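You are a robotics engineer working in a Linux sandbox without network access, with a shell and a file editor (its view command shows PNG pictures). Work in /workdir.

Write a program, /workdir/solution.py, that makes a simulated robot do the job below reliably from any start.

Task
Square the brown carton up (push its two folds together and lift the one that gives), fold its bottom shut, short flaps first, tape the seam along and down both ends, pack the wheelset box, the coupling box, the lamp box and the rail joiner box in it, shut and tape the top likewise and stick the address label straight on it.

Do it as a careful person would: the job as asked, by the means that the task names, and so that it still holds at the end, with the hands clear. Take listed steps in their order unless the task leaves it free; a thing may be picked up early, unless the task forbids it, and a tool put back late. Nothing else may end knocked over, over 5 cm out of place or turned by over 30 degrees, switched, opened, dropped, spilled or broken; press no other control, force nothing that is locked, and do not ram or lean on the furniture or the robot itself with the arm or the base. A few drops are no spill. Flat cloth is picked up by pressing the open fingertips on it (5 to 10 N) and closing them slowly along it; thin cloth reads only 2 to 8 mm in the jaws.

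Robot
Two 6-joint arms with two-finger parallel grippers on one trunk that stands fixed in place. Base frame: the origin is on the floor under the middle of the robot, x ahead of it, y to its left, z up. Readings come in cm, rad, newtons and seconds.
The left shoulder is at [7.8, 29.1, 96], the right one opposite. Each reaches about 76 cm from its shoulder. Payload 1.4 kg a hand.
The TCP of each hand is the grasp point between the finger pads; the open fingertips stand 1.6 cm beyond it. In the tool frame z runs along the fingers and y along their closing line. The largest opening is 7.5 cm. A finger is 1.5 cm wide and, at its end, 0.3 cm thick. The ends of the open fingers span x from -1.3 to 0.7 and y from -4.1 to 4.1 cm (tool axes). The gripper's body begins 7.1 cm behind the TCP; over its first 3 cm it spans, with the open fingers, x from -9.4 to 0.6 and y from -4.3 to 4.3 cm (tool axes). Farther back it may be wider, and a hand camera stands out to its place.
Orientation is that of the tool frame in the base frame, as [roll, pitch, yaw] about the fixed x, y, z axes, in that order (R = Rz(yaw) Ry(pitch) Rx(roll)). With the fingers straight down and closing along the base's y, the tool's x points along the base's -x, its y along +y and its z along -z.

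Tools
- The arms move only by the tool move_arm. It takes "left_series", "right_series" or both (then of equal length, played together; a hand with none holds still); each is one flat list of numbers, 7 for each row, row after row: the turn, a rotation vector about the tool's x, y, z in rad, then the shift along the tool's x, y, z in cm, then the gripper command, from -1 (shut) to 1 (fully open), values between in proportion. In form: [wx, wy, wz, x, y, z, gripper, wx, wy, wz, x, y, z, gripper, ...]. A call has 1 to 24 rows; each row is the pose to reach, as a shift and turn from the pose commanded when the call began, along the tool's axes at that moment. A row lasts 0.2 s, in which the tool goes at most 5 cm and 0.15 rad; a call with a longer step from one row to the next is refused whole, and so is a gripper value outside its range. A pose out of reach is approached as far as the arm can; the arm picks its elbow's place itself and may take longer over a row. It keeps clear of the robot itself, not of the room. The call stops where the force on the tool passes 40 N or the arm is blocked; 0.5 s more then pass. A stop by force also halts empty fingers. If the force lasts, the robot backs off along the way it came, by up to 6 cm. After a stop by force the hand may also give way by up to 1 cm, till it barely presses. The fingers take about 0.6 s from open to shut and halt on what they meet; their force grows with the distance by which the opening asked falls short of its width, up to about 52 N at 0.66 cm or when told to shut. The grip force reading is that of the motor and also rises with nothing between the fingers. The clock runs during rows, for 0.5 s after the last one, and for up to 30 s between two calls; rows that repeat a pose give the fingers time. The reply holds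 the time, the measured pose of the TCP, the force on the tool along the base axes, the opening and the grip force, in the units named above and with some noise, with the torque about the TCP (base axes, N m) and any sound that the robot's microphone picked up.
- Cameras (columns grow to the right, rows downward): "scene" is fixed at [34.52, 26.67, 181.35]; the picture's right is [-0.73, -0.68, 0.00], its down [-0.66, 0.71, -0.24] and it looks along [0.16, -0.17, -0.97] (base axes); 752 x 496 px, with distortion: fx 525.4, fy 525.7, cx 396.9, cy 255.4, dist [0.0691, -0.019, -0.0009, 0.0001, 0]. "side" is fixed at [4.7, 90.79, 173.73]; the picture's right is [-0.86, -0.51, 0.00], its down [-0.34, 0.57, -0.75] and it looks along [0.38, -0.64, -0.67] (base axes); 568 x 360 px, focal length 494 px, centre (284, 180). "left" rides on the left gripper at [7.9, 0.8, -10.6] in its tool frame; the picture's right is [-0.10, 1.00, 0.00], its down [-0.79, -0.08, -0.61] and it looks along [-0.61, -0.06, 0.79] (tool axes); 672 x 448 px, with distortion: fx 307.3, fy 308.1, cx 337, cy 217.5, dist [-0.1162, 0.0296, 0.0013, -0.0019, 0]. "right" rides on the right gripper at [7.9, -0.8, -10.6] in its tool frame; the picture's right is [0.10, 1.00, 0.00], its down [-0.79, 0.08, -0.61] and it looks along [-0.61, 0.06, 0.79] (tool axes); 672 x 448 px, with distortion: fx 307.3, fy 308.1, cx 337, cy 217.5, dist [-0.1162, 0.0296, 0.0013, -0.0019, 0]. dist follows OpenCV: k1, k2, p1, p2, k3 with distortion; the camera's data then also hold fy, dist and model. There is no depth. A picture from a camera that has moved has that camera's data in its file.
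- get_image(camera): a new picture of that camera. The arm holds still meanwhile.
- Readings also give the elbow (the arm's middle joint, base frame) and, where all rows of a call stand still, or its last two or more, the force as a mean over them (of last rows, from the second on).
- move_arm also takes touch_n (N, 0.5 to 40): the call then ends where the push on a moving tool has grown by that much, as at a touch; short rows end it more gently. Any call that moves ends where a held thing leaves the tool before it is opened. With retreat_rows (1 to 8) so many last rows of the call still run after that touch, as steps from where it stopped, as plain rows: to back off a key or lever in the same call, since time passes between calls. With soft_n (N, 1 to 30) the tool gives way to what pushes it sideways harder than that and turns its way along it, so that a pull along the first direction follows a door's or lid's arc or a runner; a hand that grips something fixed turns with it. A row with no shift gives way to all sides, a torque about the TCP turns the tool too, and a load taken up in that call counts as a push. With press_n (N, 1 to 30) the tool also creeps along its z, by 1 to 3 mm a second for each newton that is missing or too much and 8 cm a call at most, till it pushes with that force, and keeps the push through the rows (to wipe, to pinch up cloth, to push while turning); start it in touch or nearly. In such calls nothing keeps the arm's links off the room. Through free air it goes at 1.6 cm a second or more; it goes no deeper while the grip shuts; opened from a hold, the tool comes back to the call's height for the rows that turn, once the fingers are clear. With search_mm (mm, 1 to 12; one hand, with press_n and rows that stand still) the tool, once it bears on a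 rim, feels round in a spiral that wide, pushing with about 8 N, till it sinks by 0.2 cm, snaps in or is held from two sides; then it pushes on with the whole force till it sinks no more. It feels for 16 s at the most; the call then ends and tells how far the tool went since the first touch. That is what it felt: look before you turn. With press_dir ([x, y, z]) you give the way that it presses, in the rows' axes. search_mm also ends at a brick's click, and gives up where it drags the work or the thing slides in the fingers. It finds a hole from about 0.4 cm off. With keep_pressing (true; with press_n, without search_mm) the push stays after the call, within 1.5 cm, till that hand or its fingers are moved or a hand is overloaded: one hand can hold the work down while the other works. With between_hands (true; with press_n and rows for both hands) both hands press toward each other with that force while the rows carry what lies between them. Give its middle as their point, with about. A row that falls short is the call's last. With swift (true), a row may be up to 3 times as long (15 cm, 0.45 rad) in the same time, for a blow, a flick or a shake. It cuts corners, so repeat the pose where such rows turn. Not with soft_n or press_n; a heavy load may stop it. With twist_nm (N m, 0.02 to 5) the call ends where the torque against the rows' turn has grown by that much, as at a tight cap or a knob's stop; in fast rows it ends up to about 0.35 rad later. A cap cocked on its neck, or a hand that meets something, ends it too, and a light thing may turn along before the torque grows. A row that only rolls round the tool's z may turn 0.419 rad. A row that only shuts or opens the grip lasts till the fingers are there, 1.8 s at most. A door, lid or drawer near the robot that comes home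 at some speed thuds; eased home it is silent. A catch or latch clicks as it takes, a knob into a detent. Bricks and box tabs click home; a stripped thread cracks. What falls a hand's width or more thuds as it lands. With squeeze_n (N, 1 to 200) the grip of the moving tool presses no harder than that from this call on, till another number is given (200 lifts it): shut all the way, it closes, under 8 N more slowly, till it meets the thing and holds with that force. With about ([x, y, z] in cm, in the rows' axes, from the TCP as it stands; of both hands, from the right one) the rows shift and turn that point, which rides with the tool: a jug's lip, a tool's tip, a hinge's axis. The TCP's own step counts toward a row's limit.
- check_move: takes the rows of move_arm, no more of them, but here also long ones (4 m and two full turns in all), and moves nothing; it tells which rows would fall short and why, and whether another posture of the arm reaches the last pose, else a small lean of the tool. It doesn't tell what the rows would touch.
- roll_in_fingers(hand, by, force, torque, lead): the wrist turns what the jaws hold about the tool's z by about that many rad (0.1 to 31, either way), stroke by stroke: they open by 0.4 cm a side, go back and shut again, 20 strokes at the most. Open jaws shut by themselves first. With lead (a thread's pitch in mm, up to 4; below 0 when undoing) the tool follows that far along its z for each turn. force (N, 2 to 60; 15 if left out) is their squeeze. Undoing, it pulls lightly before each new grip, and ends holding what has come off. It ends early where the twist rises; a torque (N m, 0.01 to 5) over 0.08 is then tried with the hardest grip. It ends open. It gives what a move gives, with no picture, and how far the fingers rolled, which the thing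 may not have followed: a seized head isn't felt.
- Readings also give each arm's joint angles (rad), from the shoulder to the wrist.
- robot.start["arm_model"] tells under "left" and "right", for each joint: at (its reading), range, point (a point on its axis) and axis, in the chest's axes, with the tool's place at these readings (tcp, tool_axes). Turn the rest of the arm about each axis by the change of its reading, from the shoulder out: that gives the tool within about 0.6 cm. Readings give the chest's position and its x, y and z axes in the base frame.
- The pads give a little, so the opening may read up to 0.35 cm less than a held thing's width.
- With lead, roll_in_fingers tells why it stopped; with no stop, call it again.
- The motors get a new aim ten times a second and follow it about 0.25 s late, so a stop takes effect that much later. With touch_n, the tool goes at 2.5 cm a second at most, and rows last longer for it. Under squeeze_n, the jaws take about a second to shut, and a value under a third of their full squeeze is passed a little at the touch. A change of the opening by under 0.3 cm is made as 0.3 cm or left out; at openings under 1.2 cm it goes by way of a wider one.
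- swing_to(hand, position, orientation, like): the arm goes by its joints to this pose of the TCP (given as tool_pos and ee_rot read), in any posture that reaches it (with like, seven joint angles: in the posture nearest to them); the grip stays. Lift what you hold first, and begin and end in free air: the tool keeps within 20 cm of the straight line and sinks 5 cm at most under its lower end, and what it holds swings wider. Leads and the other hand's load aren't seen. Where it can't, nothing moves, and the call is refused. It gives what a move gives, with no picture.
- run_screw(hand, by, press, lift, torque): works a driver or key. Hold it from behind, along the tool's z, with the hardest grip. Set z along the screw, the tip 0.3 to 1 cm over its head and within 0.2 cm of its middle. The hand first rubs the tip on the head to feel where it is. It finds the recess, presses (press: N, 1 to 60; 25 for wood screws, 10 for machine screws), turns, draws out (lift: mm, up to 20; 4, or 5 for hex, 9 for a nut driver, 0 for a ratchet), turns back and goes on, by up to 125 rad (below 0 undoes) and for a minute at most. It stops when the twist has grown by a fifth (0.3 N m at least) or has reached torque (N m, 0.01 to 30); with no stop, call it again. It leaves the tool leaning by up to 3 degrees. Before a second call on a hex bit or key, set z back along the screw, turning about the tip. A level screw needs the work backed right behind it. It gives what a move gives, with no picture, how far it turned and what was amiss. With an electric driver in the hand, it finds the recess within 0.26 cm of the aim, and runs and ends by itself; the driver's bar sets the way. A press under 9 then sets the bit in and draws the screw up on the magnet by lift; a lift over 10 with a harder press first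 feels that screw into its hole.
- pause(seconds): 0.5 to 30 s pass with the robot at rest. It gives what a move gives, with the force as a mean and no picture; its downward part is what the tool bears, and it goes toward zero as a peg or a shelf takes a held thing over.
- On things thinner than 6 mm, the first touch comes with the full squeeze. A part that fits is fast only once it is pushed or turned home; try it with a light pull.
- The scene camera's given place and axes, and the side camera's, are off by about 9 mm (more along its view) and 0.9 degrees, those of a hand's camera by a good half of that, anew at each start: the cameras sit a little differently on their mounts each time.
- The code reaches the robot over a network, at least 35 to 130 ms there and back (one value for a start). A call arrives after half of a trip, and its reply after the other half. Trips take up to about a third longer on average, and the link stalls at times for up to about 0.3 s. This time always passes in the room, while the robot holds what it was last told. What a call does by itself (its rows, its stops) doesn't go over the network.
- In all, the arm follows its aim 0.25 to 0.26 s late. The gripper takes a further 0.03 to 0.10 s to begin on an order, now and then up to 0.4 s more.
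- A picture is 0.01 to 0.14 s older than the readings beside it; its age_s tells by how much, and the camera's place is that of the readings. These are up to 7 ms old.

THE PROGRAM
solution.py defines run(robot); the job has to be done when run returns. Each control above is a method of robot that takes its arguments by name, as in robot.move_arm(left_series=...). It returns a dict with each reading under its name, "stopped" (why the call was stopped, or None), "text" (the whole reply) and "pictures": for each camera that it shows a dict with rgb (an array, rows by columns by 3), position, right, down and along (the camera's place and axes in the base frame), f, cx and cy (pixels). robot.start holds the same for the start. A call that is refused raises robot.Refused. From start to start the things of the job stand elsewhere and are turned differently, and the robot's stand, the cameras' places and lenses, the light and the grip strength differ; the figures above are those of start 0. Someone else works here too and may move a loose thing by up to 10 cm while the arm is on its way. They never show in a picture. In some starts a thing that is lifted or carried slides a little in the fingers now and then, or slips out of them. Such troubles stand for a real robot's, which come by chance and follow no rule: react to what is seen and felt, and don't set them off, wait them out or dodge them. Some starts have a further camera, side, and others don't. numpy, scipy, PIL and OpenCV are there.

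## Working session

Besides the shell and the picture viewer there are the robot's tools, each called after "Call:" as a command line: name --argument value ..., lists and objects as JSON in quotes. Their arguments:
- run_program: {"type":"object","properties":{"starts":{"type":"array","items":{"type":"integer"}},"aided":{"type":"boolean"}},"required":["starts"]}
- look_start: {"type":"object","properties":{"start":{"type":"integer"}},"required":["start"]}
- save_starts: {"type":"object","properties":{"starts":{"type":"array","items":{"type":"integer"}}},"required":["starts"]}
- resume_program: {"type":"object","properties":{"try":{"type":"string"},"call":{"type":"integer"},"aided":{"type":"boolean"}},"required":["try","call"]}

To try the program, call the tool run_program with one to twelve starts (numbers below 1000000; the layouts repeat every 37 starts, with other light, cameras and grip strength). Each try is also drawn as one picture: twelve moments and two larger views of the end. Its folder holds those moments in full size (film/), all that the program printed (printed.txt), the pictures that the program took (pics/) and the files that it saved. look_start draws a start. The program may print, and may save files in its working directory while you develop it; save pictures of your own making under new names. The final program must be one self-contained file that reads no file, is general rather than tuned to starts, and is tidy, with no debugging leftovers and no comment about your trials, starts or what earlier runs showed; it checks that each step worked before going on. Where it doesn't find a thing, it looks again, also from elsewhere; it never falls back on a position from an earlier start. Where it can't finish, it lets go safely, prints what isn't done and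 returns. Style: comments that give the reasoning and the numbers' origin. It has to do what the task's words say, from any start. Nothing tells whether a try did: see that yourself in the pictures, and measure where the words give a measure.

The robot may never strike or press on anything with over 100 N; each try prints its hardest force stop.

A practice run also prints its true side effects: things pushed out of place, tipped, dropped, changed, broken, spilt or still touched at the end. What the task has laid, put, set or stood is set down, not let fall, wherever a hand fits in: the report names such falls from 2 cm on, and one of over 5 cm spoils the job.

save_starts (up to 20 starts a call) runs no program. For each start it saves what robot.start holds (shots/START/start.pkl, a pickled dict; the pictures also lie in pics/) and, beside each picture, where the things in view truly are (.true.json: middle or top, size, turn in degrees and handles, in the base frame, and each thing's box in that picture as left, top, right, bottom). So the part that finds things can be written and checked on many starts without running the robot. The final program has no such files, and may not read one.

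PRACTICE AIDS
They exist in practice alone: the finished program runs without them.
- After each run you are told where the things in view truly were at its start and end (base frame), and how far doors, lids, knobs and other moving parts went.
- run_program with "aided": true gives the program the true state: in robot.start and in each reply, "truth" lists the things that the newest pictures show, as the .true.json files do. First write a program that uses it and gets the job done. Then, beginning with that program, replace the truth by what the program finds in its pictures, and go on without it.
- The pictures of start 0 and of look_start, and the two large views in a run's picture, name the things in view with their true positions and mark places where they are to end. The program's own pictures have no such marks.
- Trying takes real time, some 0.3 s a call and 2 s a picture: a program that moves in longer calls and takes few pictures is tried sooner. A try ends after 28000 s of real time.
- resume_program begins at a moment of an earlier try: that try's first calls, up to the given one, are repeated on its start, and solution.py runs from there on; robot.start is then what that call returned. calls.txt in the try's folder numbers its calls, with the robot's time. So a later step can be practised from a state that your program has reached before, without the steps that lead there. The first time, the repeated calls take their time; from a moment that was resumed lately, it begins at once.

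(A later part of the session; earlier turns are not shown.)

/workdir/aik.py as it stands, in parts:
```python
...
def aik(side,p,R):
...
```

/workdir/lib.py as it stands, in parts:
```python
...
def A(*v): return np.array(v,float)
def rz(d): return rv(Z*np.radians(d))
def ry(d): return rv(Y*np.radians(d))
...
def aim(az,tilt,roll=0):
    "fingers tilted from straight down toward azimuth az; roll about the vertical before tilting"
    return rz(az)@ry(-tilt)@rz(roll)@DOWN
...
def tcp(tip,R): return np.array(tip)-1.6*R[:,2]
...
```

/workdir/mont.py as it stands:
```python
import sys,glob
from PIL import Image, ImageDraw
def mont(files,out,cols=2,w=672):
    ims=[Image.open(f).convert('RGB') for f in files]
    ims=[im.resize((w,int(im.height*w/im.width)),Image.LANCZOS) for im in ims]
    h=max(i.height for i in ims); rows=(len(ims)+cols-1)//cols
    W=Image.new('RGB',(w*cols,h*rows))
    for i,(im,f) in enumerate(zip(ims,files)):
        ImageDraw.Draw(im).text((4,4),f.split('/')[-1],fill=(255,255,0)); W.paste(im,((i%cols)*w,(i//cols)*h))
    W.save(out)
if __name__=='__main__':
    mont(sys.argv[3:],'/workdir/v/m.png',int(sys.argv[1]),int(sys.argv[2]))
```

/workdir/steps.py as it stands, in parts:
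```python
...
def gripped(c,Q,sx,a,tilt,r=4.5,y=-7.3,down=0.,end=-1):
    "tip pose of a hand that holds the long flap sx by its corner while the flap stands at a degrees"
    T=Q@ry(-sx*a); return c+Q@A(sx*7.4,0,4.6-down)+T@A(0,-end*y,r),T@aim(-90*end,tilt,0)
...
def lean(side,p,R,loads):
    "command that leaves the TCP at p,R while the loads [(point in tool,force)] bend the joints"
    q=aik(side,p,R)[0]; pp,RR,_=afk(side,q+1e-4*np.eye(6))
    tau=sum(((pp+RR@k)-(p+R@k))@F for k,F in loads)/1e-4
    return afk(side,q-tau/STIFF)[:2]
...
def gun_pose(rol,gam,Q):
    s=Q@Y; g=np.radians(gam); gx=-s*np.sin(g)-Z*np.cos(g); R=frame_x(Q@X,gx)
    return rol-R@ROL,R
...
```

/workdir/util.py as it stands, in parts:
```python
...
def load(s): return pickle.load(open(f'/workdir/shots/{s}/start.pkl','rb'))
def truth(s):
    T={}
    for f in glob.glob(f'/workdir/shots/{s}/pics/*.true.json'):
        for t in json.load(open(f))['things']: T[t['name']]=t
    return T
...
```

```bash
cd /workdir; cat plan.py; cat geo.py; cat util.py; cat kin.py; cat solution.py
```

```text
from geo import *
def afk(side,q):
    "q (...,6) -> TCP, R, centres of balls along the arm"
    q=np.asarray(q,float); az=-q[...,0]; o=np.zeros_like(az)
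    r=np.stack([np.cos(az),np.sin(az),o],-1); l=np.stack([-np.sin(az),np.cos(az),o],-1)
    def d(a): return r*np.sin(a)[...,None]+Z*np.cos(a)[...,None]
    a2=q[...,1]; a4=a2+q[...,2]; a=a4+q[...,3]
    E=A(6,30*side,96)+2*r+26.4*d(a2); E2=E+6*d(a4-np.pi/2); V=E2+24.5*d(a4); W=V+7.4*d(a)
    t=(q[...,4]-np.pi/2)[...,None]; z=d(a)*np.cos(t)+l*np.sin(t)
    x0=d(a+np.pi/2); k=q[...,5][...,None]; x=x0*np.cos(k)-np.cross(z,x0)*np.sin(k)
    return W+16.63*z+4.4*x,np.stack([x,np.cross(z,x),z],-1),np.stack([E2,E2*.75+V*.25,(E2+V)/2,E2*.25+V*.75,V,W,W-5.5*x0,(V+W)/2-5*x0],-2)
BALL=4.2
def shape(side,q,w):
    p,R,B=afk(side,q); C=np.r_[cloud(w),[[.7,w/2,0],[.7,-w/2,0],[-1.3,w/2,0],[-1.3,-w/2,0]]]
    return np.concatenate([pts(p+1.6*R[...,2],R,C),B],-2),np.r_[np.zeros(len(C)),np.full(B.shape[-2],BALL)]
def rrt(side,q0,q1,w,boxes,other,extra=None,want=2.5,seed=0):
    "joint path q0..q1 clear of boxes and the other arm's balls"
    rng=np.random.default_rng(seed); Bc,BR,Bh=(np.array(x) for x in zip(*boxes))
    def gaps(q):
        P,rad=shape(side,q,w)
        if extra is not None:
            p,R,_=afk(side,q); P=np.concatenate([P,pts(p,R,extra[0])],-2); rad=np.r_[rad,extra[1]]
        d=np.abs(np.einsum('nkbi,bij->nkbj',P[:,:,None]-Bc,BR))-Bh
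        g=(np.linalg.norm(np.maximum(d,0),axis=-1)+np.minimum(d.max(-1),0)-rad[:,None]).min(1)
        go=(np.linalg.norm(P[:,:,None]-other[0],axis=-1)-rad[:,None]-other[1]-1).min((1,2))
        return np.c_[g,go],P
    ge,Pe=gaps(np.array([q0,q1]))
    def free(a,b):
        n=int(np.abs((b-a)*WT).sum()/2.)+1; q=a+(b-a)*np.arange(1,n+1)[:,None]/n
        g,P=gaps(q); far=np.linalg.norm(P[:,None]-Pe,axis=-1).max(-1)
        ok=(g>=np.minimum(want,(ge-.25+.2*far[...,None]).min(1))).all(1)
        return q[:n if ok.all() else ok.argmin()],ok.all()
    lo,hi=np.maximum(LO+.06,[-1.3,-.8,0,-2,0,-3]),np.minimum(HI-.06,[1.3,1.5,2.6,2,4,3])
    path=[q0,q1]
    if not free(q0,q1)[1]:
        trees=[[(q0,None)],[(q1,None)]]
        def grow(T,goal):
            node=min(T,key=lambda n:np.abs((n[0]-goal)*WT).sum()); q,ok=free(node[0],goal)
            if len(q): node=(q[-1],node); T.append(node)
            return node,ok
        for i in range(1500):
            T,U=trees[i%2],trees[1-i%2]; base=T[rng.integers(len(T))][0]
            a,_=grow(T,np.clip(base+rng.normal(size=6)*rng.choice([3,8])/WT,lo,hi)); c,ok=grow(U,a[0])
            if ok: break
        else: return None
        def chain(n): return [n[0]]+(chain(n[1]) if n[1] else [])
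        path=chain(a)[::-1]+chain(c)[1:]
        if i%2: path=path[::-1]
        for _ in range(40):
            i,j=sorted(rng.integers(len(path)-1,size=2))
            if i==j: continue
            a,c=(path[k]+(path[k+1]-path[k])*rng.random() for k in (i,j))
            if free(a,c)[1]: path=path[:i+1]+[a,c]+path[j+1:]
    return path
WT=np.array([45,45,35,24,18,10.])
def path_rows(side,path,g,v=4.):
    q=np.concatenate([a+(b-a)*np.linspace(0,1,40)[:,None] for a,b in zip(path,path[1:])])
    p,R,_=afk(side,q); from scipy.spatial.transform import Rotation as Ro
    step=np.maximum(np.linalg.norm(np.diff(p,axis=0),axis=1)/v,(Ro.from_matrix(R[:-1]).inv()*Ro.from_matrix(R[1:])).magnitude()/.13)
    s=np.r_[0,np.cumsum(step+1e-9)]; u=np.linspace(0,s[-1],int(s[-1])+2)[1:]
    p,R,_=afk(side,np.stack([np.interp(u,s,q[:,k]) for k in range(6)],-1))
    return [(a,b,g) for a,b in zip(p,R)]
if __name__=='__main__':
    rng=np.random.default_rng(0)
    for i in range(4):
        q=np.array([0,.3,1.5,0,1.57,0])+rng.uniform(-1,1,6)*[1,.5,.8,1.2,1.2,2]
        p,R,B=afk(1,q); print((aik(1,p,R)[0]-q).round(3))
    print(afk(1,[0.449,0.129,1.485,1.525,1.569,0.445]))
from aik import *
from lib import rx,ry,rz,X,Y,Z,A,aim,DOWN
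def cloud(w):
    "points of the hand in the tool frame, relative to the fingertip middle (TCP+1.6z); first the fingers above 2cm"
    P=[]
    for d in (2.5,4.5,6.5,8.6):
        t=.3+1.9*d/8.6
        for x in (.7,-1.3-.94*d,-.3-.47*d):
            for s in (1,-1): P.append((x,s*(w/2+(t if x>-1.3-.94*d else .3*t)),-d))
    for z in (-8.7,-11.7):
        for x in (.6,-4.4,-9.4):
            for y in (-4.3,0,4.3): P.append((x,y,z))
    for x in (7,9.7):
        for y in (-2.3,2.3):
            for z in (-11.5,-15): P.append((x,y,z))
    P+= [(3,0,-13),(5,0,-13)]
    for z in (-15,-19,-22):
        for a in range(6): P.append((-4.4+3.3*np.cos(a*np.pi/3),3.3*np.sin(a*np.pi/3),z))
    return np.array(P)
def boxd(P,c,R,h):
    d=np.abs((P-c)@R)-h
    return np.linalg.norm(np.maximum(d,0),axis=-1)+np.minimum(d.max(-1),0)
def pts(tip,R,C): return tip[...,None,:]+np.einsum('...ij,kj->...ki',R,C)
def grid(*a): return [x.ravel() for x in np.meshgrid(*a,indexing='ij')]
def aims(az,tilt,roll):
    from scipy.spatial.transform import Rotation as Ro
    return Ro.from_euler('ZYZ',np.c_[az,-tilt,roll],degrees=True).as_matrix()@DOWN
def dense(w):
    "hand cloud with the fingers finely sampled"
    P=[]
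    for d in np.arange(0,8.7,.6):
        t=.3+1.9*d/8.6
        for f in (0,.25,.5,1):
            x=.7+(-2-.94*d)*f
            for s in (1,-1): P.append((x,s*(w/2+(t if f<1 else .3*t)),-d))
    return np.r_[np.array(P),cloud(w)[24:]]
import numpy as np, cv2, json, glob, pickle
from PIL import Image
def load(s): return pickle.load(open(f'/workdir/shots/{s}/start.pkl','rb'))
def truth(s):
    T={}
    for f in glob.glob(f'/workdir/shots/{s}/pics/*.true.json'):
        for t in json.load(open(f))['things']: T[t['name']]=t
    return T
def loadpic(path):
    p=json.load(open(path.replace('.png','.json')))
    p={k:(np.array(v) if isinstance(v,list) else v) for k,v in p.items()}
    p['rgb']=np.array(Image.open(path).convert('RGB'))
    return p
def project(p,X):
    X=np.asarray(X,float)
    d=X-p['position']
    z=d@p['along']; x=d@p['right']/z; y=d@p['down']/z
    k=p.get('dist')
    if k is not None:
        r2=x*x+y*y; g=1+k[0]*r2+k[1]*r2*r2+k[4]*r2**3
        x,y=x*g+2*k[2]*x*y+k[3]*(r2+2*x*x), y*g+k[2]*(r2+2*y*y)+2*k[3]*x*y
    return np.stack([p['f']*x+p['cx'],p.get('fy',p['f'])*y+p['cy']],-1)
def ray(p,uv):
    uv=np.asarray(uv,float)
    xd=(uv[...,0]-p['cx'])/p['f']; yd=(uv[...,1]-p['cy'])/p.get('fy',p['f'])
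    x,y=xd,yd
    k=p.get('dist')
    if k is not None:
        for _ in range(20):
            r2=x*x+y*y; g=1+k[0]*r2+k[1]*r2*r2+k[4]*r2**3
            x,y=(xd-2*k[2]*x*y-k[3]*(r2+2*x*x))/g,(yd-k[2]*(r2+2*y*y)-2*k[3]*x*y)/g
    return x[...,None]*p['right']+y[...,None]*p['down']+p['along']
def onz(p,uv,z):
    r=ray(p,uv); return p['position']+r*((z-p['position'][2])/r[...,2])[...,None]
def top(p,z,x0=25,x1=90,y0=-45,y1=70,s=10,grid=True):
    xs=x1-np.arange(int((x1-x0)*s))/s; ys=y1-np.arange(int((y1-y0)*s))/s
    X=np.stack(list(np.meshgrid(xs,ys,indexing='ij'))+[np.full((len(xs),len(ys)),z)],-1)
    uv=project(p,X).astype(np.float32)
    im=cv2.remap(p['rgb'],uv[...,0],uv[...,1],cv2.INTER_CUBIC)
    if grid:
        for x in range(int(np.ceil(x0/10))*10,int(x1),10):
            r=min(int((x1-x)*s),im.shape[0]-1); im[r,::4]=(0,255,255); cv2.putText(im,str(x),(0,r),0,.45,(0,255,255))
        for y in range(int(np.ceil(y0/10))*10,int(y1),10):
            c=min(int((y1-y)*s),im.shape[1]-1); im[::4,c]=(0,255,255); cv2.putText(im,str(y),(c,12),0,.45,(0,255,255))
    return im
def save(im,name): Image.fromarray(im).save('/workdir/v/'+name+'.png')
import numpy as np
from scipy.spatial.transform import Rotation as Rot
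def rv(v): return Rot.from_rotvec(v).as_matrix()
def lg(R): return Rot.from_matrix(R).as_rotvec()
def unit(v): v=np.asarray(v,float); return v/np.linalg.norm(v)
J=[0,1,3,4,5,6]
def rodr(a,t):
    K=np.array([[0,-a[2],a[1]],[a[2],0,-a[0]],[-a[1],a[0],0]])
    return np.eye(3)+np.sin(t)*K+(1-np.cos(t))*K@K
class Kin:
    def __init__(s,m,chest):
        s.q0=np.array(m['at'])[J]; s.lo,s.hi=np.array(m['range'])[J].T
        s.pt=np.array(m['point'])[J]+chest; s.ax=np.array([unit(a) for a in np.array(m['axis'])[J]])
        s.p0=np.array(m['tcp'])+chest
        u,_,vt=np.linalg.svd(np.array(m['tool_axes']).T); s.R0=u@vt
    def fk(s,q,full=False):
        R=np.eye(3); t=np.zeros(3); P=[];A=[]
        for i in range(6):
            P.append(R@s.pt[i]+t); A.append(R@s.ax[i])
            Ri=rodr(s.ax[i],q[i]-s.q0[i])
            t=R@(s.pt[i]-Ri@s.pt[i])+t; R=R@Ri
        p=R@s.p0+t
        return (p,R@s.R0,np.array(P),np.array(A)) if full else (p,R@s.R0)
    def ik(s,p,R,q,n=60):
        q=np.array(q,float)
        for _ in range(n):
            pp,RR,P,A=s.fk(q,True)
            e=np.r_[p-pp,20*lg(R@RR.T)]
            if np.linalg.norm(e)<1e-2: break
            Jm=np.vstack([np.cross(A,pp-P).T,20*A.T])
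            d=Jm.T@np.linalg.solve(Jm@Jm.T+1.0*np.eye(6),e)
            q=np.clip(q+d*min(1,.4/np.abs(d).max()),s.lo,s.hi)
        return q,np.linalg.norm(e)
    def best(s,p,R,tries=6,seed=0):
        rng=np.random.default_rng(seed); out=None
        for i in range(tries):
            q=np.array([0,.5,1.5,.5,1.57,0]) if i==0 else s.lo+(s.hi-s.lo)*(.2+.6*rng.random(6))
            q,e=s.ik(np.array(p,float),R,q)
            if out is None or e<out[1]: out=(q,e)
            if e<.05: break
        return out
def frame(z,y):
    z=unit(z); y=np.asarray(y,float); y=unit(y-z*(y@z)); return np.column_stack([np.cross(y,z),y,z])
def frame_x(z,x):
    z=unit(z); x=np.asarray(x,float); x=unit(x-z*(x@z)); return np.column_stack([x,np.cross(z,x),z])
import sys; sys.path.insert(0,'/workdir')
from steps import *
def run(robot):
    b=Bot(robot); L,R=b.L,b.R; b.verbose=False; b.odd='heard: rip'
    c,Q=stand(b); obs(b,'carton',c-Z*3.5,Q,(7.5,10.8,8.4))
    def rep(tag):
        odd=[l[:60] for l in b.last['text'].split('\n') if not l.startswith(('t:','left','right','chest'))]
        b.pic('scene'); t=b.T['address label']; print(b.n,tag,Q.T@(tip(R)-c),L.F,R.F,odd,Q.T@(A(*t['centre'])-c),t['yaw'],t['tilt'],A(*t['foot_top_z'])-c[2],b.T['left wall']['pivot'])
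    Pk,Rk=b.mem['park']; jboth(b,{L:(Pk+Z*5,Rk)}); glide(b,L,[lean(1,Pk+Z*1,Rk,[GUNW]),(Pk,Rk)],v=.7); b.grip(L,1); b.go(L,Pk+Z*8); b.mem['held']={}; b.pic('scene'); gun_obs(b); print(b.T['red tape gun'])
    O=Q@aim(90,76,-90); P=lambda y,z,x=-2.8:c+Q@A(x,y,4.9+z); OL=Q@aim(-20,25,0)
    def press(y,F,x=-2.8):
        tgo(b,L,P(y,2,x),OL,v=1.5); glide(b,L,[lean(1,tcp(P(y,.3,x),OL),OL,[(Z*1.6,Z*f)]) for f in (0,F)],v=.5); rep(f'press {y} {F}')
    jboth(b,{L:(P(4,3),OL)},-1); press(4,8); b.pic('right')
    b.grip(R,-.75); rep('open'); tgo(b,R,P(-8,.9),O,v=.5); rep('back'); b.pic('right')
    tgo(b,R,P(-13,4),O,v=1); tgo(b,L,P(4,4),OL); rep('up'); b.pic('right'); b.pic('side')
    for y in (0,-4):
        press(y,8); tgo(b,L,P(y,2),OL,v=1)
    tgo(b,L,P(10,8),OL,v=2); rep('end'); b.pic('side');b.pic('right')
```

```bash
cd /workdir; ls runs | tail -15; ls runs/058*/ runs/058*/pics | head -60; cat runs/058*/solution.py 2>/dev/null; cat last.sh; cat start0/pics/000_scene.json; python3 -c "
import json
d=json.load(open('shots/31/pics/000_scene.true.json'))
print(json.dumps(d)[:5000])"
```

```text
047_start31
048_start31
049_start31
050_start31
051_start31
052_start31
053_start31
054_start31
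055_start31
056_start31
057_start31
058_start31
059_start31
060_start31
061_start31
runs/058_start31/:
calls.txt
film
film.png
pics
printed.txt
solution.py

runs/058_start31/pics:
203_right.json
203_right.png
204_scene.json
204_scene.png
208_scene.json
208_scene.png
217_side.json
217_side.png
218_scene.json
218_scene.png
219_right.json
219_right.png
import sys; sys.path.insert(0,'/workdir')
from steps import *
def run(robot):
    b=Bot(robot); L,R=b.L,b.R; b.verbose=False; b.odd='heard: rip'
    c,Q=stand(b)
    def to(y,z,gam,F,x=1.2,v=.5):
        r=glide(b,L,[lean(1,*gun_pose(c+Q@A(x,y,z),gam,Q),[GUNW,(ROL,Q@A(*F))])],v=v)
        odd=[l for l in r['text'].split('\n') if not l.startswith(('t:','left','right_','chest'))]
        print(b.n,gam,Q.T@(rol(L)-c),odd,Q.T@L.F,b.T['left wall']['pivot'])
        return Q.T@(rol(L)-c)
    to(-11.4,5,0,(0,-4,0)); to(-11.4,5.8,0,(0,-4,0)); p=to(-9.8,6.2,0,(0,-2,0))
    if p[1]<-10.2: return
    to(-9,6.1,3,(0,-1,4)); to(-8,6.1,8,(0,-1,8)); to(-4,6.1,15,(0,-1,8)); b.pic('right'); b.pic('scene')
    to(2,6.1,25,(0,-1,8)); to(6,6.1,30,(0,-1,8)); to(9.8,6.1,38,(0,-1,8)); b.pic('scene'); st(b,'end')
    to(10.5,6.6,45,(0,0,0)); to(13,6.4,55,(0,0,0)); to(13,4.2,58,(0,0,0));to(12.1,4.2,58,(0,6,0));to(12.1,0,58,(0,6,1)); to(12.3,0,33,(0,4,0)); to(24,6,10,(0,0,0),v=2); b.pic('side'); b.pic('scene'); b.pic('right')
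    print([(g,round(float(aik(1,*gun_pose(c+Q@A(0,4,6),g,Q))[1]),2)) for g in (-20,-40,-55)])
#!/bin/bash
# montage of last N pictures of the newest run: last.sh N COLS W [pattern]
d=$(ls -d runs/* | tail -1); python3 mont.py $2 $3 $(ls $d/pics/*$4*.png | tail -$1)
{"position": [34.52, 26.67, 181.35], "right": [-0.7312, -0.6821, 0.0], "down": [-0.6627, 0.7104, -0.2368], "along": [0.1615, -0.1732, -0.9716], "f": 525.4, "cx": 396.9, "cy": 255.4, "fy": 525.7, "dist": [0.0691, -0.019, -0.0009, 0.0001, 0], "model": "radial", "age_s": 0.076}{"time_s": 0.0, "things": [{"name": "brown carton", "centre": [48.0, 20.5, 80.2], "size": [21.0, 9.1, 0.4], "yaw": -90.0, "tilt": 0, "foot_top_z": [80.0, 80.3]}, {"name": "wheelset box", "centre": [45.0, -12.7, 83.1], "size": [7.0, 4.0, 3.4], "yaw": 0.0, "tilt": 0, "foot_top_z": [81.4, 84.8], "box": [459, 227, 508, 286]}, {"name": "brown carton inside", "top": [44.0, 20.5, 87.6], "size": [19.8, 13.3], "yaw": -90.0}, {"name": "coupling box", "centre": [44.9, -22.1, 82.6], "size": [6.2, 4.2, 2.4], "yaw": 2.0, "tilt": 0, "foot_top_z": [81.4, 83.8], "box": [517, 204, 566, 258]}, {"name": "lamp box", "centre": [55.3, -12.7, 82.8], "size": [7.2, 3.6, 2.8], "yaw": -2.0, "tilt": 0, "foot_top_z": [81.4, 84.2], "box": [430, 167, 473, 225]}, {"name": "rail joiner box", "centre": [55.0, -22.1, 82.7], "size": [5.2, 3.6, 2.6], "yaw": -2.0, "tilt": 0, "foot_top_z": [81.4, 84.0], "box": [490, 149, 529, 195]}, {"name": "address label", "centre": [67.0, -17.5, 88.9], "size": [7.6, 11.4, 0.0], "yaw": -90.0, "tilt": 0, "foot_top_z": [88.8, 89.0], "box": [407, 54, 490, 142]}, {"name": "spares board", "centre": [56.0, -17.5, 80.7], "size": [19.0, 42.0, 1.4], "yaw": -90.0, "tilt": 0, "foot_top_z": [80.0, 81.4], "box": [362, 43, 604, 336]}, {"name": "brown carton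 back bottom flap", "centre": [39.7, 6.0, 81.1], "handles": [[36.9, 2.6, 81.1]], "moves": "turns", "axis": [0.0, -1.0, 0.0], "pivot": [43.4, 6.0, 81.1], "now": 0.0, "shut_open": [90.0, 0.0], "box": [305, 294, 457, 397]}, {"name": "brown carton right bottom flap", "centre": [40.1, 2.7, 80.4], "handles": [[37.3, 5.1, 80.3]], "moves": "turns", "axis": [0.0, 1.0, -0.03], "pivot": [43.8, 2.7, 80.4], "now": -0.0, "shut_open": [90.0, 0.0]}, {"name": "brown carton front bottom flap", "centre": [39.7, 20.5, 80.2], "handles": [[36.9, 23.9, 80.2]], "moves": "turns", "axis": [0.0, 1.0, 0.0], "pivot": [43.4, 20.5, 80.2], "now": 0.0, "shut_open": [90.0, 0.0], "box": [229, 356, 324, 449]}, {"name": "brown carton left bottom flap", "centre": [40.1, 23.8, 80.8], "handles": [[37.3, 21.4, 80.9]], "moves": "turns", "axis": [0.0, -1.0, 0.03], "pivot": [43.8, 23.8, 80.8], "now": 0.0, "shut_open": [90.0, 0.0], "box": [209, 354, 321, 447]}, {"name": "brown carton back wall", "centre": [48.0, 6.0, 81.1], "moves": "turns", "axis": [-1.0, 0.0, 0.0], "pivot": [48.0, -4.5, 80.9], "now": 178.0, "shut_open": [90.0, 0.0], "box": [278, 238, 437, 356]}, {"name": "label feeder", "centre": [69.6, -17.5, 85.1], "size": [12.0, 11.8, 7.5], "yaw": -90.0, "tilt": 0, "foot_top_z": [81.4, 88.9], "box": [386, 35, 492, 149]}, {"name": "brown carton right wall", "centre": [48.0, 2.7, 80.4], "moves": "turns", "axis": [-1.0, 0.0, 0.0], "pivot": [48.0, 10.0, 80.3], "now": 2.0, "shut_open": [90.0, 0.0]}, {"name": "brown carton left wall", "centre": [48.0, 23.8, 80.8], "moves": "turns", "axis": [-1.0, 0.0, 0.0], "pivot": [48.0, 16.5, 80.9], "now": 2.0, "shut_open": [90.0, 0.0], "box": [185, 300, 301, 399]}]}
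```

View /workdir/start0/pics/000_scene.png

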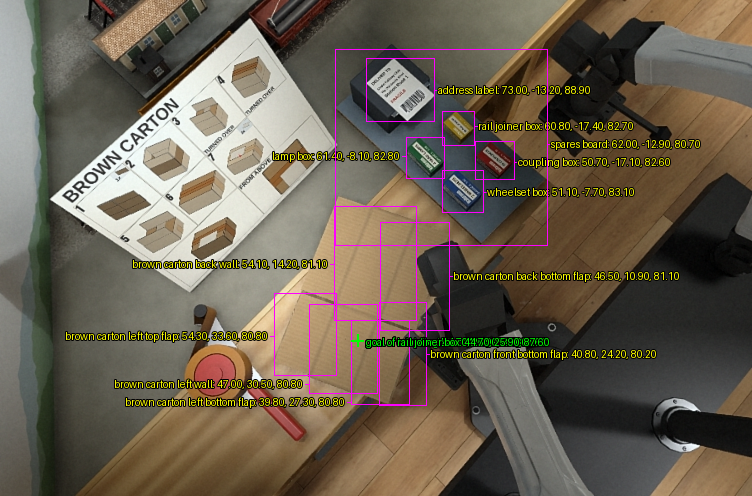

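View /workdir/runs/061_start31/film.png

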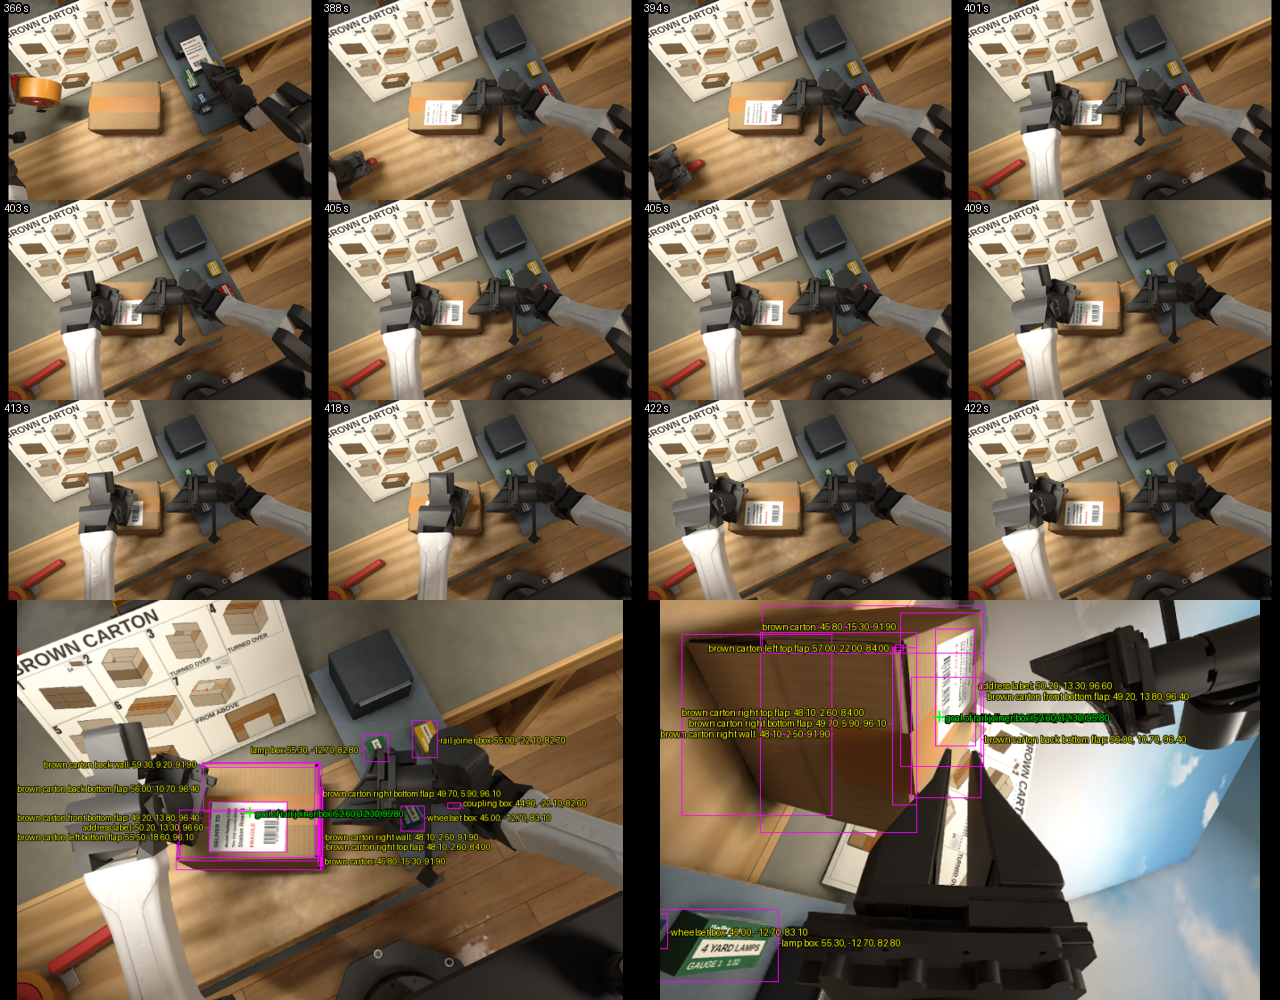

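```bash
cd /workdir; for r in 036 046 048 057; do echo "== $r"; cat runs/${r}_start31/solution.py; cat runs/${r}_start31/printed.txt | cut -c1-200 | tail -14; done
```

```text
== 036
import sys; sys.path.insert(0,'/workdir')
from steps import *
def run(robot):
    b=Bot(robot); L,R=b.L,b.R; b.verbose=False
    c,Q=flat(b); psi=np.degrees(np.arctan2(Q[1,0],Q[0,0]))
    obs(b,'carton',c+Z*7.6,Q,(12,11,7.6))
    turn(b,c+Q@A(-2.6,0,7.6),psi,[(A(44,19,92),0,0),(A(43,14,96.8),-10,0),(A(44,14,96),-10,0),(A(46,14,94.6),-10,0)])
    b.pic('scene'); b.pic('side')
37 pinch 21.66 F [1. 5. 0.] [-1. -4. -0.] [48.4, 31.5, 94.9] [-1.   -0.04  0.  ] leftW89
[46.39 32.21 87.43] [47.31 10.05 87.51]
39 path 21.50 F [ 1.  3. -0.] [ 1. -2. -1.] [48.9, 28.9, 97.7] [-0.95 -0.01  0.3 ] leftW85
40 path 21.53 F [-0.  1. -0.] [ 0. -2. -2.] [52.5, 22.6, 97.0] [-0.41  0.05  0.91] leftW84
41 path 21.51 F [-1.  1. -1.] [-2. -3. -0.] [52.8, 22.8, 92.0] [ 0.12 -0.02  0.99] leftW84
42 path 21.48 F [2. 7. 1.] [-2. -4.  2.] [55.0, 22.7, 91.9] [0. 0. 1.] leftW83
43 let go F [-2. -2. -0.] [ 2.  1. -1.] [55.0, 22.7, 91.9] [0. 0. 1.] leftW83
== 046
import sys; sys.path.insert(0,'/workdir')
from steps import *
def run(robot):
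    b=Bot(robot); L,R=b.L,b.R; b.verbose=False
    c,Q=stand(b)
    G=roll_flap(b,c,Q,1); b.pic('side')
    b.go(L,L.cp+Z*2-Q@X*.8,v=1); b.go(L,L.cp+Z*7-Q@X*1.,v=2)
    series(b,[G(50,down=.5),G(40)],v=1); b.grip(R,-.4); series(b,[G(40,y=-13.5)]); st(b,'released')
    c,Q=stand(b); b.mem['obs'].pop('f'); obs(b,'f',c+Q@A(5,0,7.5),Q,(2.6,10.6,3))
    jboth(b,{L:(c+Q@A(2,17,16),Q@aim(-30,40,0))},-1)
    G=roll_flap(b,c,Q,-1); b.pic('side')
78 in F [ 1. -1.  2.] [-3. -2.  0.] [55.7, 22.9, 91.9] [0. 0. 1.] leftB97 leftW87 rightB98
79 grip 0.27 F [-0. -1.  2.] [-1. -0.  1.] [55.9, 22.9, 91.9] [0. 0. 1.] backB-3 leftB97 leftW88 rightB99
81 15 [ 0.11  0.17 -0.  ] [ 1. -2.  1.] F [1. 0. 1.] [ 2. -0.  6.] [56.0, 23.0, 91.9] [0. 0. 1.] backB12 leftB97 leftW88 rightB99
82 30 [0.18 0.14 0.24] [ 1. -2.  0.] F [0. 0. 1.] [0. 1. 4.] [56.0, 22.9, 91.9] [0. 0. 1.] backB28 leftB97 leftW88 rightB99
83 50 [0.2  0.18 0.51] [ 2. -3.  0.] F [1. 0. 1.] [0. 1. 4.] [56.0, 22.9, 91.9] [0. 0. 1.] backB49 leftB97 leftW88 rightB99
84 72 [0.07 0.05 0.73] [ 2. -4.  0.] F [ 1. -0.  2.] [1. 1. 5.] [56.0, 22.8, 92.1] [ 0.   -0.01  1.  ] backB72 leftB98 leftW88 rightB99
90 released F [-1.  0. -1.] [-1. -0.  0.] [56.1, 22.9, 91.9] [0. 0. 1.] backB38 leftB84 leftW89 rightB87
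93 in F [-2. -0. -1.] [-0. -0.  1.] [56.1, 22.9, 91.9] [0. 0. 1.] backB38 leftB84 leftW89 rightB87
94 grip 0.25 F [-1. -0. -0.] [-0. -2. -0.] [56.7, 22.3, 91.9] [0. 0. 1.] backB38 frontB3 leftB84 leftW89 rightB87
96 15 [ 0.25  0.21 -0.37] [ 1. -3.  0.] F [-1. -0. -1.] [-1. -2.  3.] [57.4, 22.7, 92.2] [ 0.   -0.02  1.  ] backB38 frontB15 leftB84 leftW89 rightB87
97 30 [ 0.2   0.21 -0.4 ] [ 1. -3.  0.] F [-1. -0. -1.] [-3. -2.  3.] [57.9, 22.9, 92.2] [ 0.   -0.01  1.  ] backB36 frontB31 leftB85 leftW90 rightB86
98 50 [-0.06  0.26 -0.41] [ 1. -2.  1.] F [-1. -0.  0.] [-1. -1.  5.] [57.8, 23.1, 91.9] [0. 0. 1.] backB36 frontB51 leftB87 leftW90 rightB87
99 72 [-0.39  0.08 -0.23] [ 1. -2.  1.] F [-0.  0.  0.] [0. 0. 5.] [57.8, 23.1, 91.9] [0. 0. 1.] backB36 frontB74 leftB89 leftW90 rightB88
== 048
import sys; sys.path.insert(0,'/workdir')
from steps import *
def run(robot):
    b=Bot(robot); L,R=b.L,b.R; b.verbose=False
    c,Q=stand(b); print(c,Q[0]); b.mem['obs'].pop('n'); b.mem['obs'].pop('f'); obs(b,'carton',c-Z,Q,(7.6,11,11))
    RP=paw(Q,52)
    def at(z,F): p=c+Q@A(4,-1.5,z)-RP@A(0,4.05,1.6); return lean(-1,p,RP,[(A(-1.5,5,-3),Z*F)])
    p,Rr=at(12.5,0); jboth(b,{R:(p+1.6*Rr[:,2],Rr)},1)
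    for z,F in ((10,1),(8.5,5),(7,8),(5,11)):
        glide(b,R,[at(z,F)],v=.7); st(b,f'{z} {Q.T@(R.p+R.Rm@A(0,4.05,1.6)-c)}')
    c,Q=stand(b); obs(b,'carton',c-Z*3.5,Q,(7.6,11,8.5)); b.mem['c']=(c,Q)
    take_gun(b)
    p,Rr=lean(1,*gun_pose(c+Q@A(0,6,9),30,Q),[GUNW]); jboth(b,{L:(p+1.6*Rr[:,2],Rr)}); st(b,f'gun {Q.T@(rol(L)-c)}')
    b.pic('side'); b.pic('right'); b.pic('scene')
[49.3 14.1 91.9] [0.97 0.22 0.  ]
104 10 [ 4.34 -1.18 11.68] F [-1. -0.  0.] [-2. -3.  7.] [58.5, 22.8, 91.9] [0. 0. 1.] backB35 backT2 frontB44 leftB86 leftW90 rightB86
105 8.5 [ 4.67 -1.19 11.24] F [-0. -1. -1.] [-3. -3. 14.] [59.0, 22.7, 91.9] [0. 0. 1.] backB36 backT5 frontB49 leftB87 leftW90 rightB87
106 7 [ 5.04 -1.22 10.81] F [ 0. -1. -0.] [-3. -6. 19.] [59.4, 22.6, 91.8] [0. 0. 1.] backB36 backT8 frontB52 leftB87 leftW90 rightB87
107 5 [ 4.01 -1.19  5.74] F [ 0. -0. -0.] [-4. -5. 19.] [61.6, 22.0, 91.5] [ 0.02 -0.01  1.  ] backB83 backT18 frontB90 leftB90 leftW90 rightB90
115 gun [0.49 6.44 9.41] F [ 1.  0. -2.] [-3. -2. 19.] [61.7, 22.0, 91.5] [ 0.02 -0.01  1.  ] backB83 backT18 frontB90 leftB90 leftW90 rightB90
== 057
import sys; sys.path.insert(0,'/workdir')
from steps import *
def run(robot):
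    b=Bot(robot); L,R=b.L,b.R; b.verbose=False; b.odd='heard: rip'
    c,Q=stand(b)
    def to(y,z,gam,F,x=1.2,v=.5):
        r=glide(b,L,[lean(1,*gun_pose(c+Q@A(x,y,z),gam,Q),[GUNW,(ROL,Q@A(*F))])],v=v)
        odd=[l for l in r['text'].split('\n') if not l.startswith(('t:','left','right_','chest'))]
        print(b.n,gam,Q.T@(rol(L)-c),odd,Q.T@L.F,b.T['left wall']['pivot'])
    T=rz(-12); c1=A(48,13,c[2]); glide(b,R,[(c1+T@(R.cp-c),T@R.cR)],v=.4)
    glide(b,R,[(R.p+Z*.5,R.Rm),(R.p+Z*5,R.Rm)],v=1); b.pic('scene'); c,Q=stand(b); obs(b,'carton',c-Z*3.5,Q,(7.5,10.8,8.4))
    O=Q@aim(117,75,-10); P=c+Q@A(5,-6,4.9+.65); print(c,Q[0],aik(-1,tcp(P,O),O)[1])
    jboth(b,{R:(P+Z*2.5,O)},-1); glide(b,R,[lean(-1,tcp(P,O),O,[(Z*1.6,Z*F)]) for F in (0,14)],v=.5); st(b,'held'); print(Q.T@(tip(R)-c))
    to(10,14,10,(0,0,0),v=2); to(-14,12,0,(0,0,0),v=2); to(-13.5,0,0,(0,0,0),v=1.5); b.pic('right'); b.pic('scene')
    to(-12,0,0,(0,-2,0)); to(-12,0,0,(0,-6,0)); to(-12,2,0,(0,-6,0)); to(-12,4.2,0,(0,-6,0)); b.pic('right')
    to(-12.5,4.6,0,(0,0,0)); to(-12.5,6.8,0,(0,0,0),v=1); to(-10.3,6.8,5,(0,0,0))
    to(-10.3,6.1,5,(0,0,4)); to(-10.3,6.1,5,(0,0,8)); to(-6,6.1,15,(0,-1,8)); b.pic('right'); b.pic('scene')
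    to(2,6.1,25,(0,-1,8)); to(10.3,6.1,38,(0,-1,8)); b.pic('scene'); st(b,'end')
    to(10.5,6.6,45,(0,0,0)); to(12.6,6.4,55,(0,0,0)); to(12.6,4.2,58,(0,0,0));to(12.1,4.2,58,(0,6,0));to(12.1,0,58,(0,6,1)); to(12.3,0,33,(0,4,0)); to(24,6,10,(0,0,0),v=2); b.pic('side'); b.pic('scene')
153 5 [  0.54 -11.41   5.16] ['heard: rip'] [ 0.57 -2.04 -2.  ] [63.3, 18.7, 91.9]
154 5 [ -2.17 -11.41   1.94] [] [ 0.4  -2.66 -3.9 ] [63.3, 18.7, 91.9]
   !! ['heard: snap']
155 15 [-3.22 -8.19  1.51] ['heard: snap'] [-0.98 -5.23 -4.  ] [63.3, 18.7, 91.9]
158 25 [-3.62 -0.75  1.9 ] [] [-3.35 -4.31 -1.9 ] [72.8, 7.0, 91.5]
160 38 [-0.12 12.11  2.82] [] [ 0.81 -0.85 -3.7 ] [73.0, 5.6, 91.5]
161 end F [ 0. -1. -4.] [-1. -0. 18.] [73.0, 5.6, 91.5] [ 0.   -0.03  1.  ] backB90 backT19 frontB90 frontT5 leftB90 leftW90 rightB90
162 45 [ 1.53 10.79  6.91] [] [-1.4  -2.03 -5.  ] [73.0, 5.6, 91.5]
163 55 [ 1.33 12.98  6.58] [] [-1.4  -1.05 -4.4 ] [73.0, 5.6, 91.5]
164 58 [ 1.45 12.8   4.4 ] [] [ 0.09  0.8  -2.4 ] [73.0, 5.6, 91.5]
165 58 [-0.63  8.6   5.54] [] [ 1.41  0.51 -4.2 ] [73.0, 5.6, 91.5]
166 58 [-0.81  8.64  1.01] [] [ 0.84 -1.16 -2.7 ] [73.0, 5.6, 91.5]
167 33 [0.26 9.11 0.41] [] [ 0.39  1.59 -4.7 ] [73.0, 5.5, 91.5]
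168 10 [ 1.94 24.42  6.9 ] [] [-3.02 -2.09 -4.7 ] [73.0, 5.5, 91.5]
```

```bash
cd /workdir; cat > tab4.py <<'E'
from util import *
import sys
for s in range(37):
    T=truth(s); c=T['brown carton']; g=T.get('red tape gun'); b=T['spares board']; l=T['address label']
    cam=load(s)['pictures']['scene']['position']
    bx=[T[k]['centre'][:2] for k in ('wheelset box','coupling box','lamp box','rail joiner box') if k in T]
    print(s,'c',c['centre'][:2],round(c['yaw']+90),'gun',g and g['handles'][0][:2],g and round(g['yaw']),'brd',b['centre'][:2],round(b['yaw']),'lab',l['centre'][:2],'W',np.round(bx[0]).astype(int),'cam',np.round(cam).astype(int))
E
python3 tab4.py; cat tops.py
```

```text
0 c [48.3, 27.5] 23 gun None None brd [62.0, -12.9] -92 lab [73.0, -13.2] W [51 -8] cam [ 35  27 181]
1 c [43.0, 20.5] 0 gun None None brd [51.0, -17.5] -90 lab [62.0, -17.5] W [ 40 -13] cam [  9  34 207]
2 c [50.9, 20.3] 1 gun None None brd [56.7, -17.7] -92 lab [67.7, -18.0] W [ 46 -13] cam [ 26  13 178]
3 c [44.9, 33.0] 11 gun None None brd [60.8, -13.0] 75 lab [50.1, -10.1] W [ 70 -20] cam [ 27   9 183]
from util import *
import sys
ims=[]
for s in range(37):
    p=loadpic(f'shots/{s}/pics/000_scene.png')
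    im=top(p,80,20,85,-45,80,s=2.4,grid=False)
    cv2.putText(im,str(s),(2,14),0,.55,(0,255,255),2); ims.append(im)
ims+=[ims[0]*0]*3
save(np.vstack([np.hstack(ims[i:i+5]) for i in range(0,40,5)]),'m')Traceback (most recent call last):
  File "/workdir/tab4.py", line 4, in <module>
    T=truth(s); c=T['brown carton']; g=T.get('red tape gun'); b=T['spares board']; l=T['address label']
                                                                ~^^^^^^^^^^^^^^^^
KeyError: 'spares board'
```

```bash
cd /workdir; cat > tab4.py <<'E'
from util import *
import sys
for s in range(37):
    T=truth(s); c=T['brown carton']; g=T.get('red tape gun'); b=T.get('spares board'); l=T.get('address label')
    cam=load(s)['pictures']['scene']['position']
    bx=[T[k]['centre'][:2] for k in ('wheelset box','coupling box','lamp box','rail joiner box') if k in T]
    I=lambda v:None if v is None else np.round(v).astype(int)
    print(s,'c',I(c['centre'][:2]),round(c['yaw']+90),'brd',b and I(b['centre'][:2]),b and round(b['yaw']),'lab',l and I(l['centre'][:2]),len(bx),'cam',I(cam),g and (g['handles'][0][:2],g['yaw']))
E
python3 tab4.py; python3 tops.py
```

```text
0 c [48 28] 23 brd [ 62 -13] -92 lab [ 73 -13] 4 cam [ 35  27 181] None
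1 c [43 20] 0 brd [ 51 -18] -90 lab [ 62 -18] 4 cam [  9  34 207] None
2 c [51 20] 1 brd [ 57 -18] -92 lab [ 68 -18] 4 cam [ 26  13 178] None
3 c [45 33] 11 brd [ 61 -13] 75 lab [ 50 -10] 4 cam [ 27   9 183] None
4 c [50 17] 7 brd None None lab [ 72 -22] 4 cam [ 34  -3 186] None
5 c [43  7] -3 brd [ 51 -28] -90 lab [ 62 -28] 4 cam [ 44 -21 184] ([37.0, 34.7], 1.0)
6 c [48 18] -4 brd [ 56 -18] -90 lab [ 67 -18] 4 cam [ 28 -14 179] None
7 c [52 21] -15 brd None None lab [ 74 -23] 4 cam [ 25 -23 183] None
8 c [50 18] -7 brd None None lab [ 72 -22] 4 cam [ 29 -11 184] NoneTraceback (most recent call last):
  File "/workdir/tab4.py", line 4, in <module>
    T=truth(s); c=T['brown carton']; g=T.get('red tape gun'); b=T.get('spares board'); l=T.get('address label')
                  ~^^^^^^^^^^^^^^^^
KeyError: 'brown carton'
```

View /workdir/v/m.png

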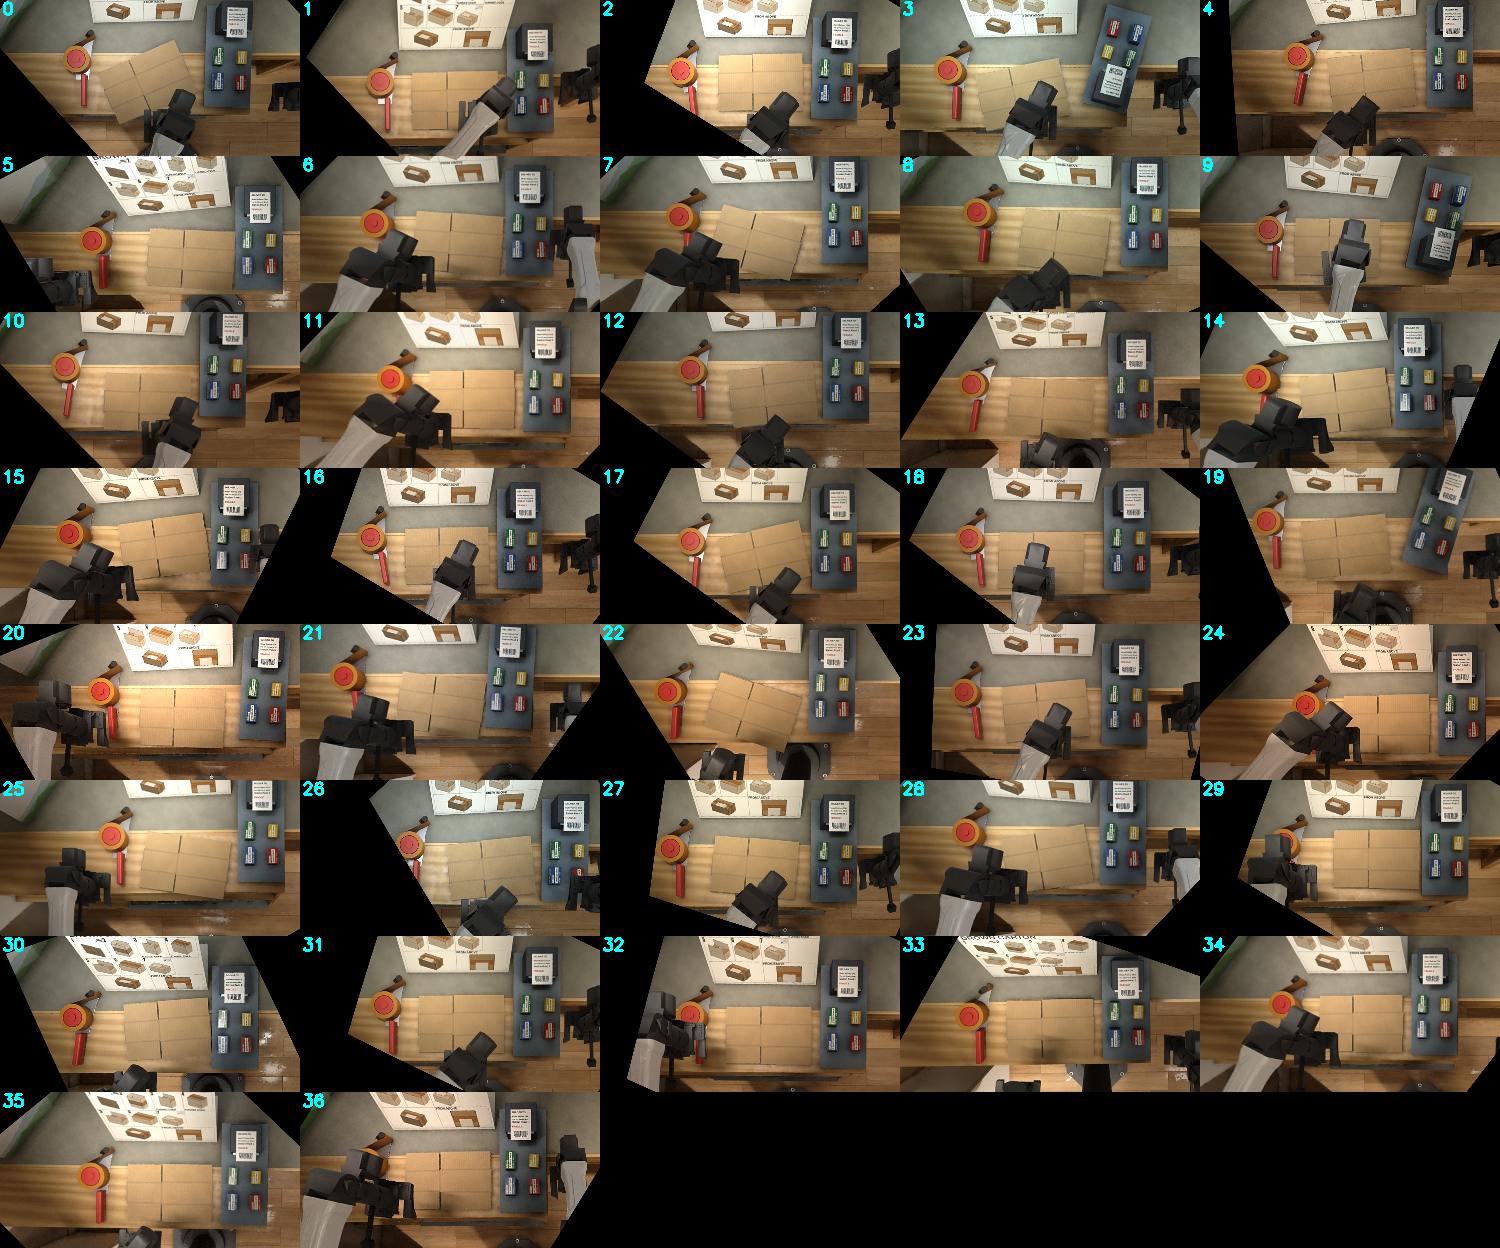

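```bash
cd /workdir; cat > reach1.py <<'E'
from steps import *
def keys(c,Q):
    K={}
    def t(side,p,R): return aik(side,tcp(c+Q@A(*p),Q@R),Q@R)[1]
    for s,O0,O1 in((1,ry(-20)@aim(-90,50,0),ry(-20)@aim(-90,24,0)),(-1,ry(-12)@aim(90,50,0),ry(-18)@aim(90,26,0))):
        K['sh'+'LR'[s<0]]=min(t(s,(.5,s*13.5,9.2),O0),t(s,(.5,s*5,7),O0),t(s,(.5,s*6.5,1),O1))
    K['hold']=min(t(1,(-3.3,0,z),aim(0,17,0)) for z in(3.6,13))
    for sx in(1,-1):
        K['roll%d'%sx]=min(aik(-1,tcp(*gripped(c,Q,sx,a,80,y=y)),gripped(c,Q,sx,a,80)[1])[1] for a in(0,40,78) for y in(-7.3,-13.5))
    K['shut']=min(t(-1,(0,-5,z),aim(90,55,0)) for z in(5,12))
    K['far']=min(t(-1,(5,-6,z),aim(117,75,-10)) for z in(4.5,8))
    for n,W in dict(gR=[(-13.5,0,0),(-12,5.8,0),(-13.5,9,0)],gT=[(2.5,9,38),(2.5,6.1,38),(9.8,6.1,38),(-8,6.1,8)],gL=[(13,6.4,55),(12.1,0,58),(12.3,0,33)]).items():
        K[n]=min(aik(1,*lean(1,*gun_pose(c+Q@A(0,y,z),g,Q),[GUNW]))[1] for y,z,g in W)
    return K
if __name__=='__main__':
  for z in(91.85,84.78):
    for psi in(-15,-25,-35):
        print('z',z,'psi',psi)
        for x in (44,47,50,53):
            row=[]
            for y in(11,15,19,23):
                K=keys(A(x,y,z),rz(psi)); k=sorted(K,key=K.get)[:2]; row.append(' '.join('%s%+.0f'%(j,np.degrees(K[j])) for j in k).ljust(22))
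            print(x,*row)
E
python3 reach1.py
```

```text
z 91.85 psi -15
44 shL-10 hold+3          shL-18 hold+6          shL-29 shR+7           shL-46 shR-7          
47 shL-15 hold-3          shL-28 hold+2          shL-39 far-2           shL-43 shR-14         
50 shL-27 hold-13         shL-32 far-12          shL-37 far-15          shL-40 shR-22         
53 far-26 shL-25          shL-30 far-25          shL-34 far-28          shL-39 far-32         
z 91.85 psi -25
44 shL-38 hold+4          shL-43 hold+6          shL-46 shR+4           shL-49 shR-10         
47 shL-36 hold-2          shL-41 hold+2          shL-44 shR-3           shL-47 shR-17         
50 shL-34 hold-13         shL-39 hold-8          shL-42 shR-11          shL-46 shR-24         
53 shL-43 hold-19         shL-47 hold-14         shL-52 shR-19          shL-58 shR-32         
z 91.85 psi -35
44 shL-43 hold+3          shL-47 hold+5          shL-50 shR-1           shL-52 shR-15         
47 shL-42 hold-3          shL-45 hold+1          shL-48 shR-7           shL-51 shR-22         
50 shL-51 hold-13         shL-54 hold-12         shL-58 shR-14          shL-63 shR-28         
53 shL-63 hold-19         shL-66 hold-15         shL-70 shR-22          shL-75 gL-37          
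z 84.78 psi -15
44 shL-10 roll1-5         shL-18 roll1-2         shL-26 roll1+2         shL-33 shR+4          
47 shL-9 roll1+0          shL-17 roll1+3         shL-24 roll1+7         shL-31 shR-4          
50 shL-8 far-2            shL-16 far-2           shL-30 far-6           shL-33 shR-12         
53 shL-18 far-16          shL-23 far-16          shL-28 far-19          shL-31 far-24         
z 84.78 psi -25
44 shL-23 roll1-11        shL-30 roll1-6         shL-36 roll1-1         shL-42 shR+1          
47 shL-28 roll1-6         shL-34 roll1-2         shL-37 roll1+3         shL-40 shR-6          
50 shL-28 roll1-1         shL-32 roll1+2         shL-36 shR+0           shL-39 shR-14         
53 shL-30 hold+1          shL-35 shR+5           shL-40 shR-8           shL-46 shR-22         
z 84.78 psi -35
44 shL-37 roll1-14        shL-40 roll1-7         shL-44 roll1-1         shL-49 shR-5          
47 shL-35 roll1-9         shL-39 roll1-4         shL-43 roll1+2         shL-48 shR-11         
50 shL-39 roll1-5         shL-42 roll1+0         shL-46 shR-4           shL-52 shR-18         
53 shL-51 roll1-0         shL-55 shR+2           shL-59 shR-12          shL-64 shR-26         
```

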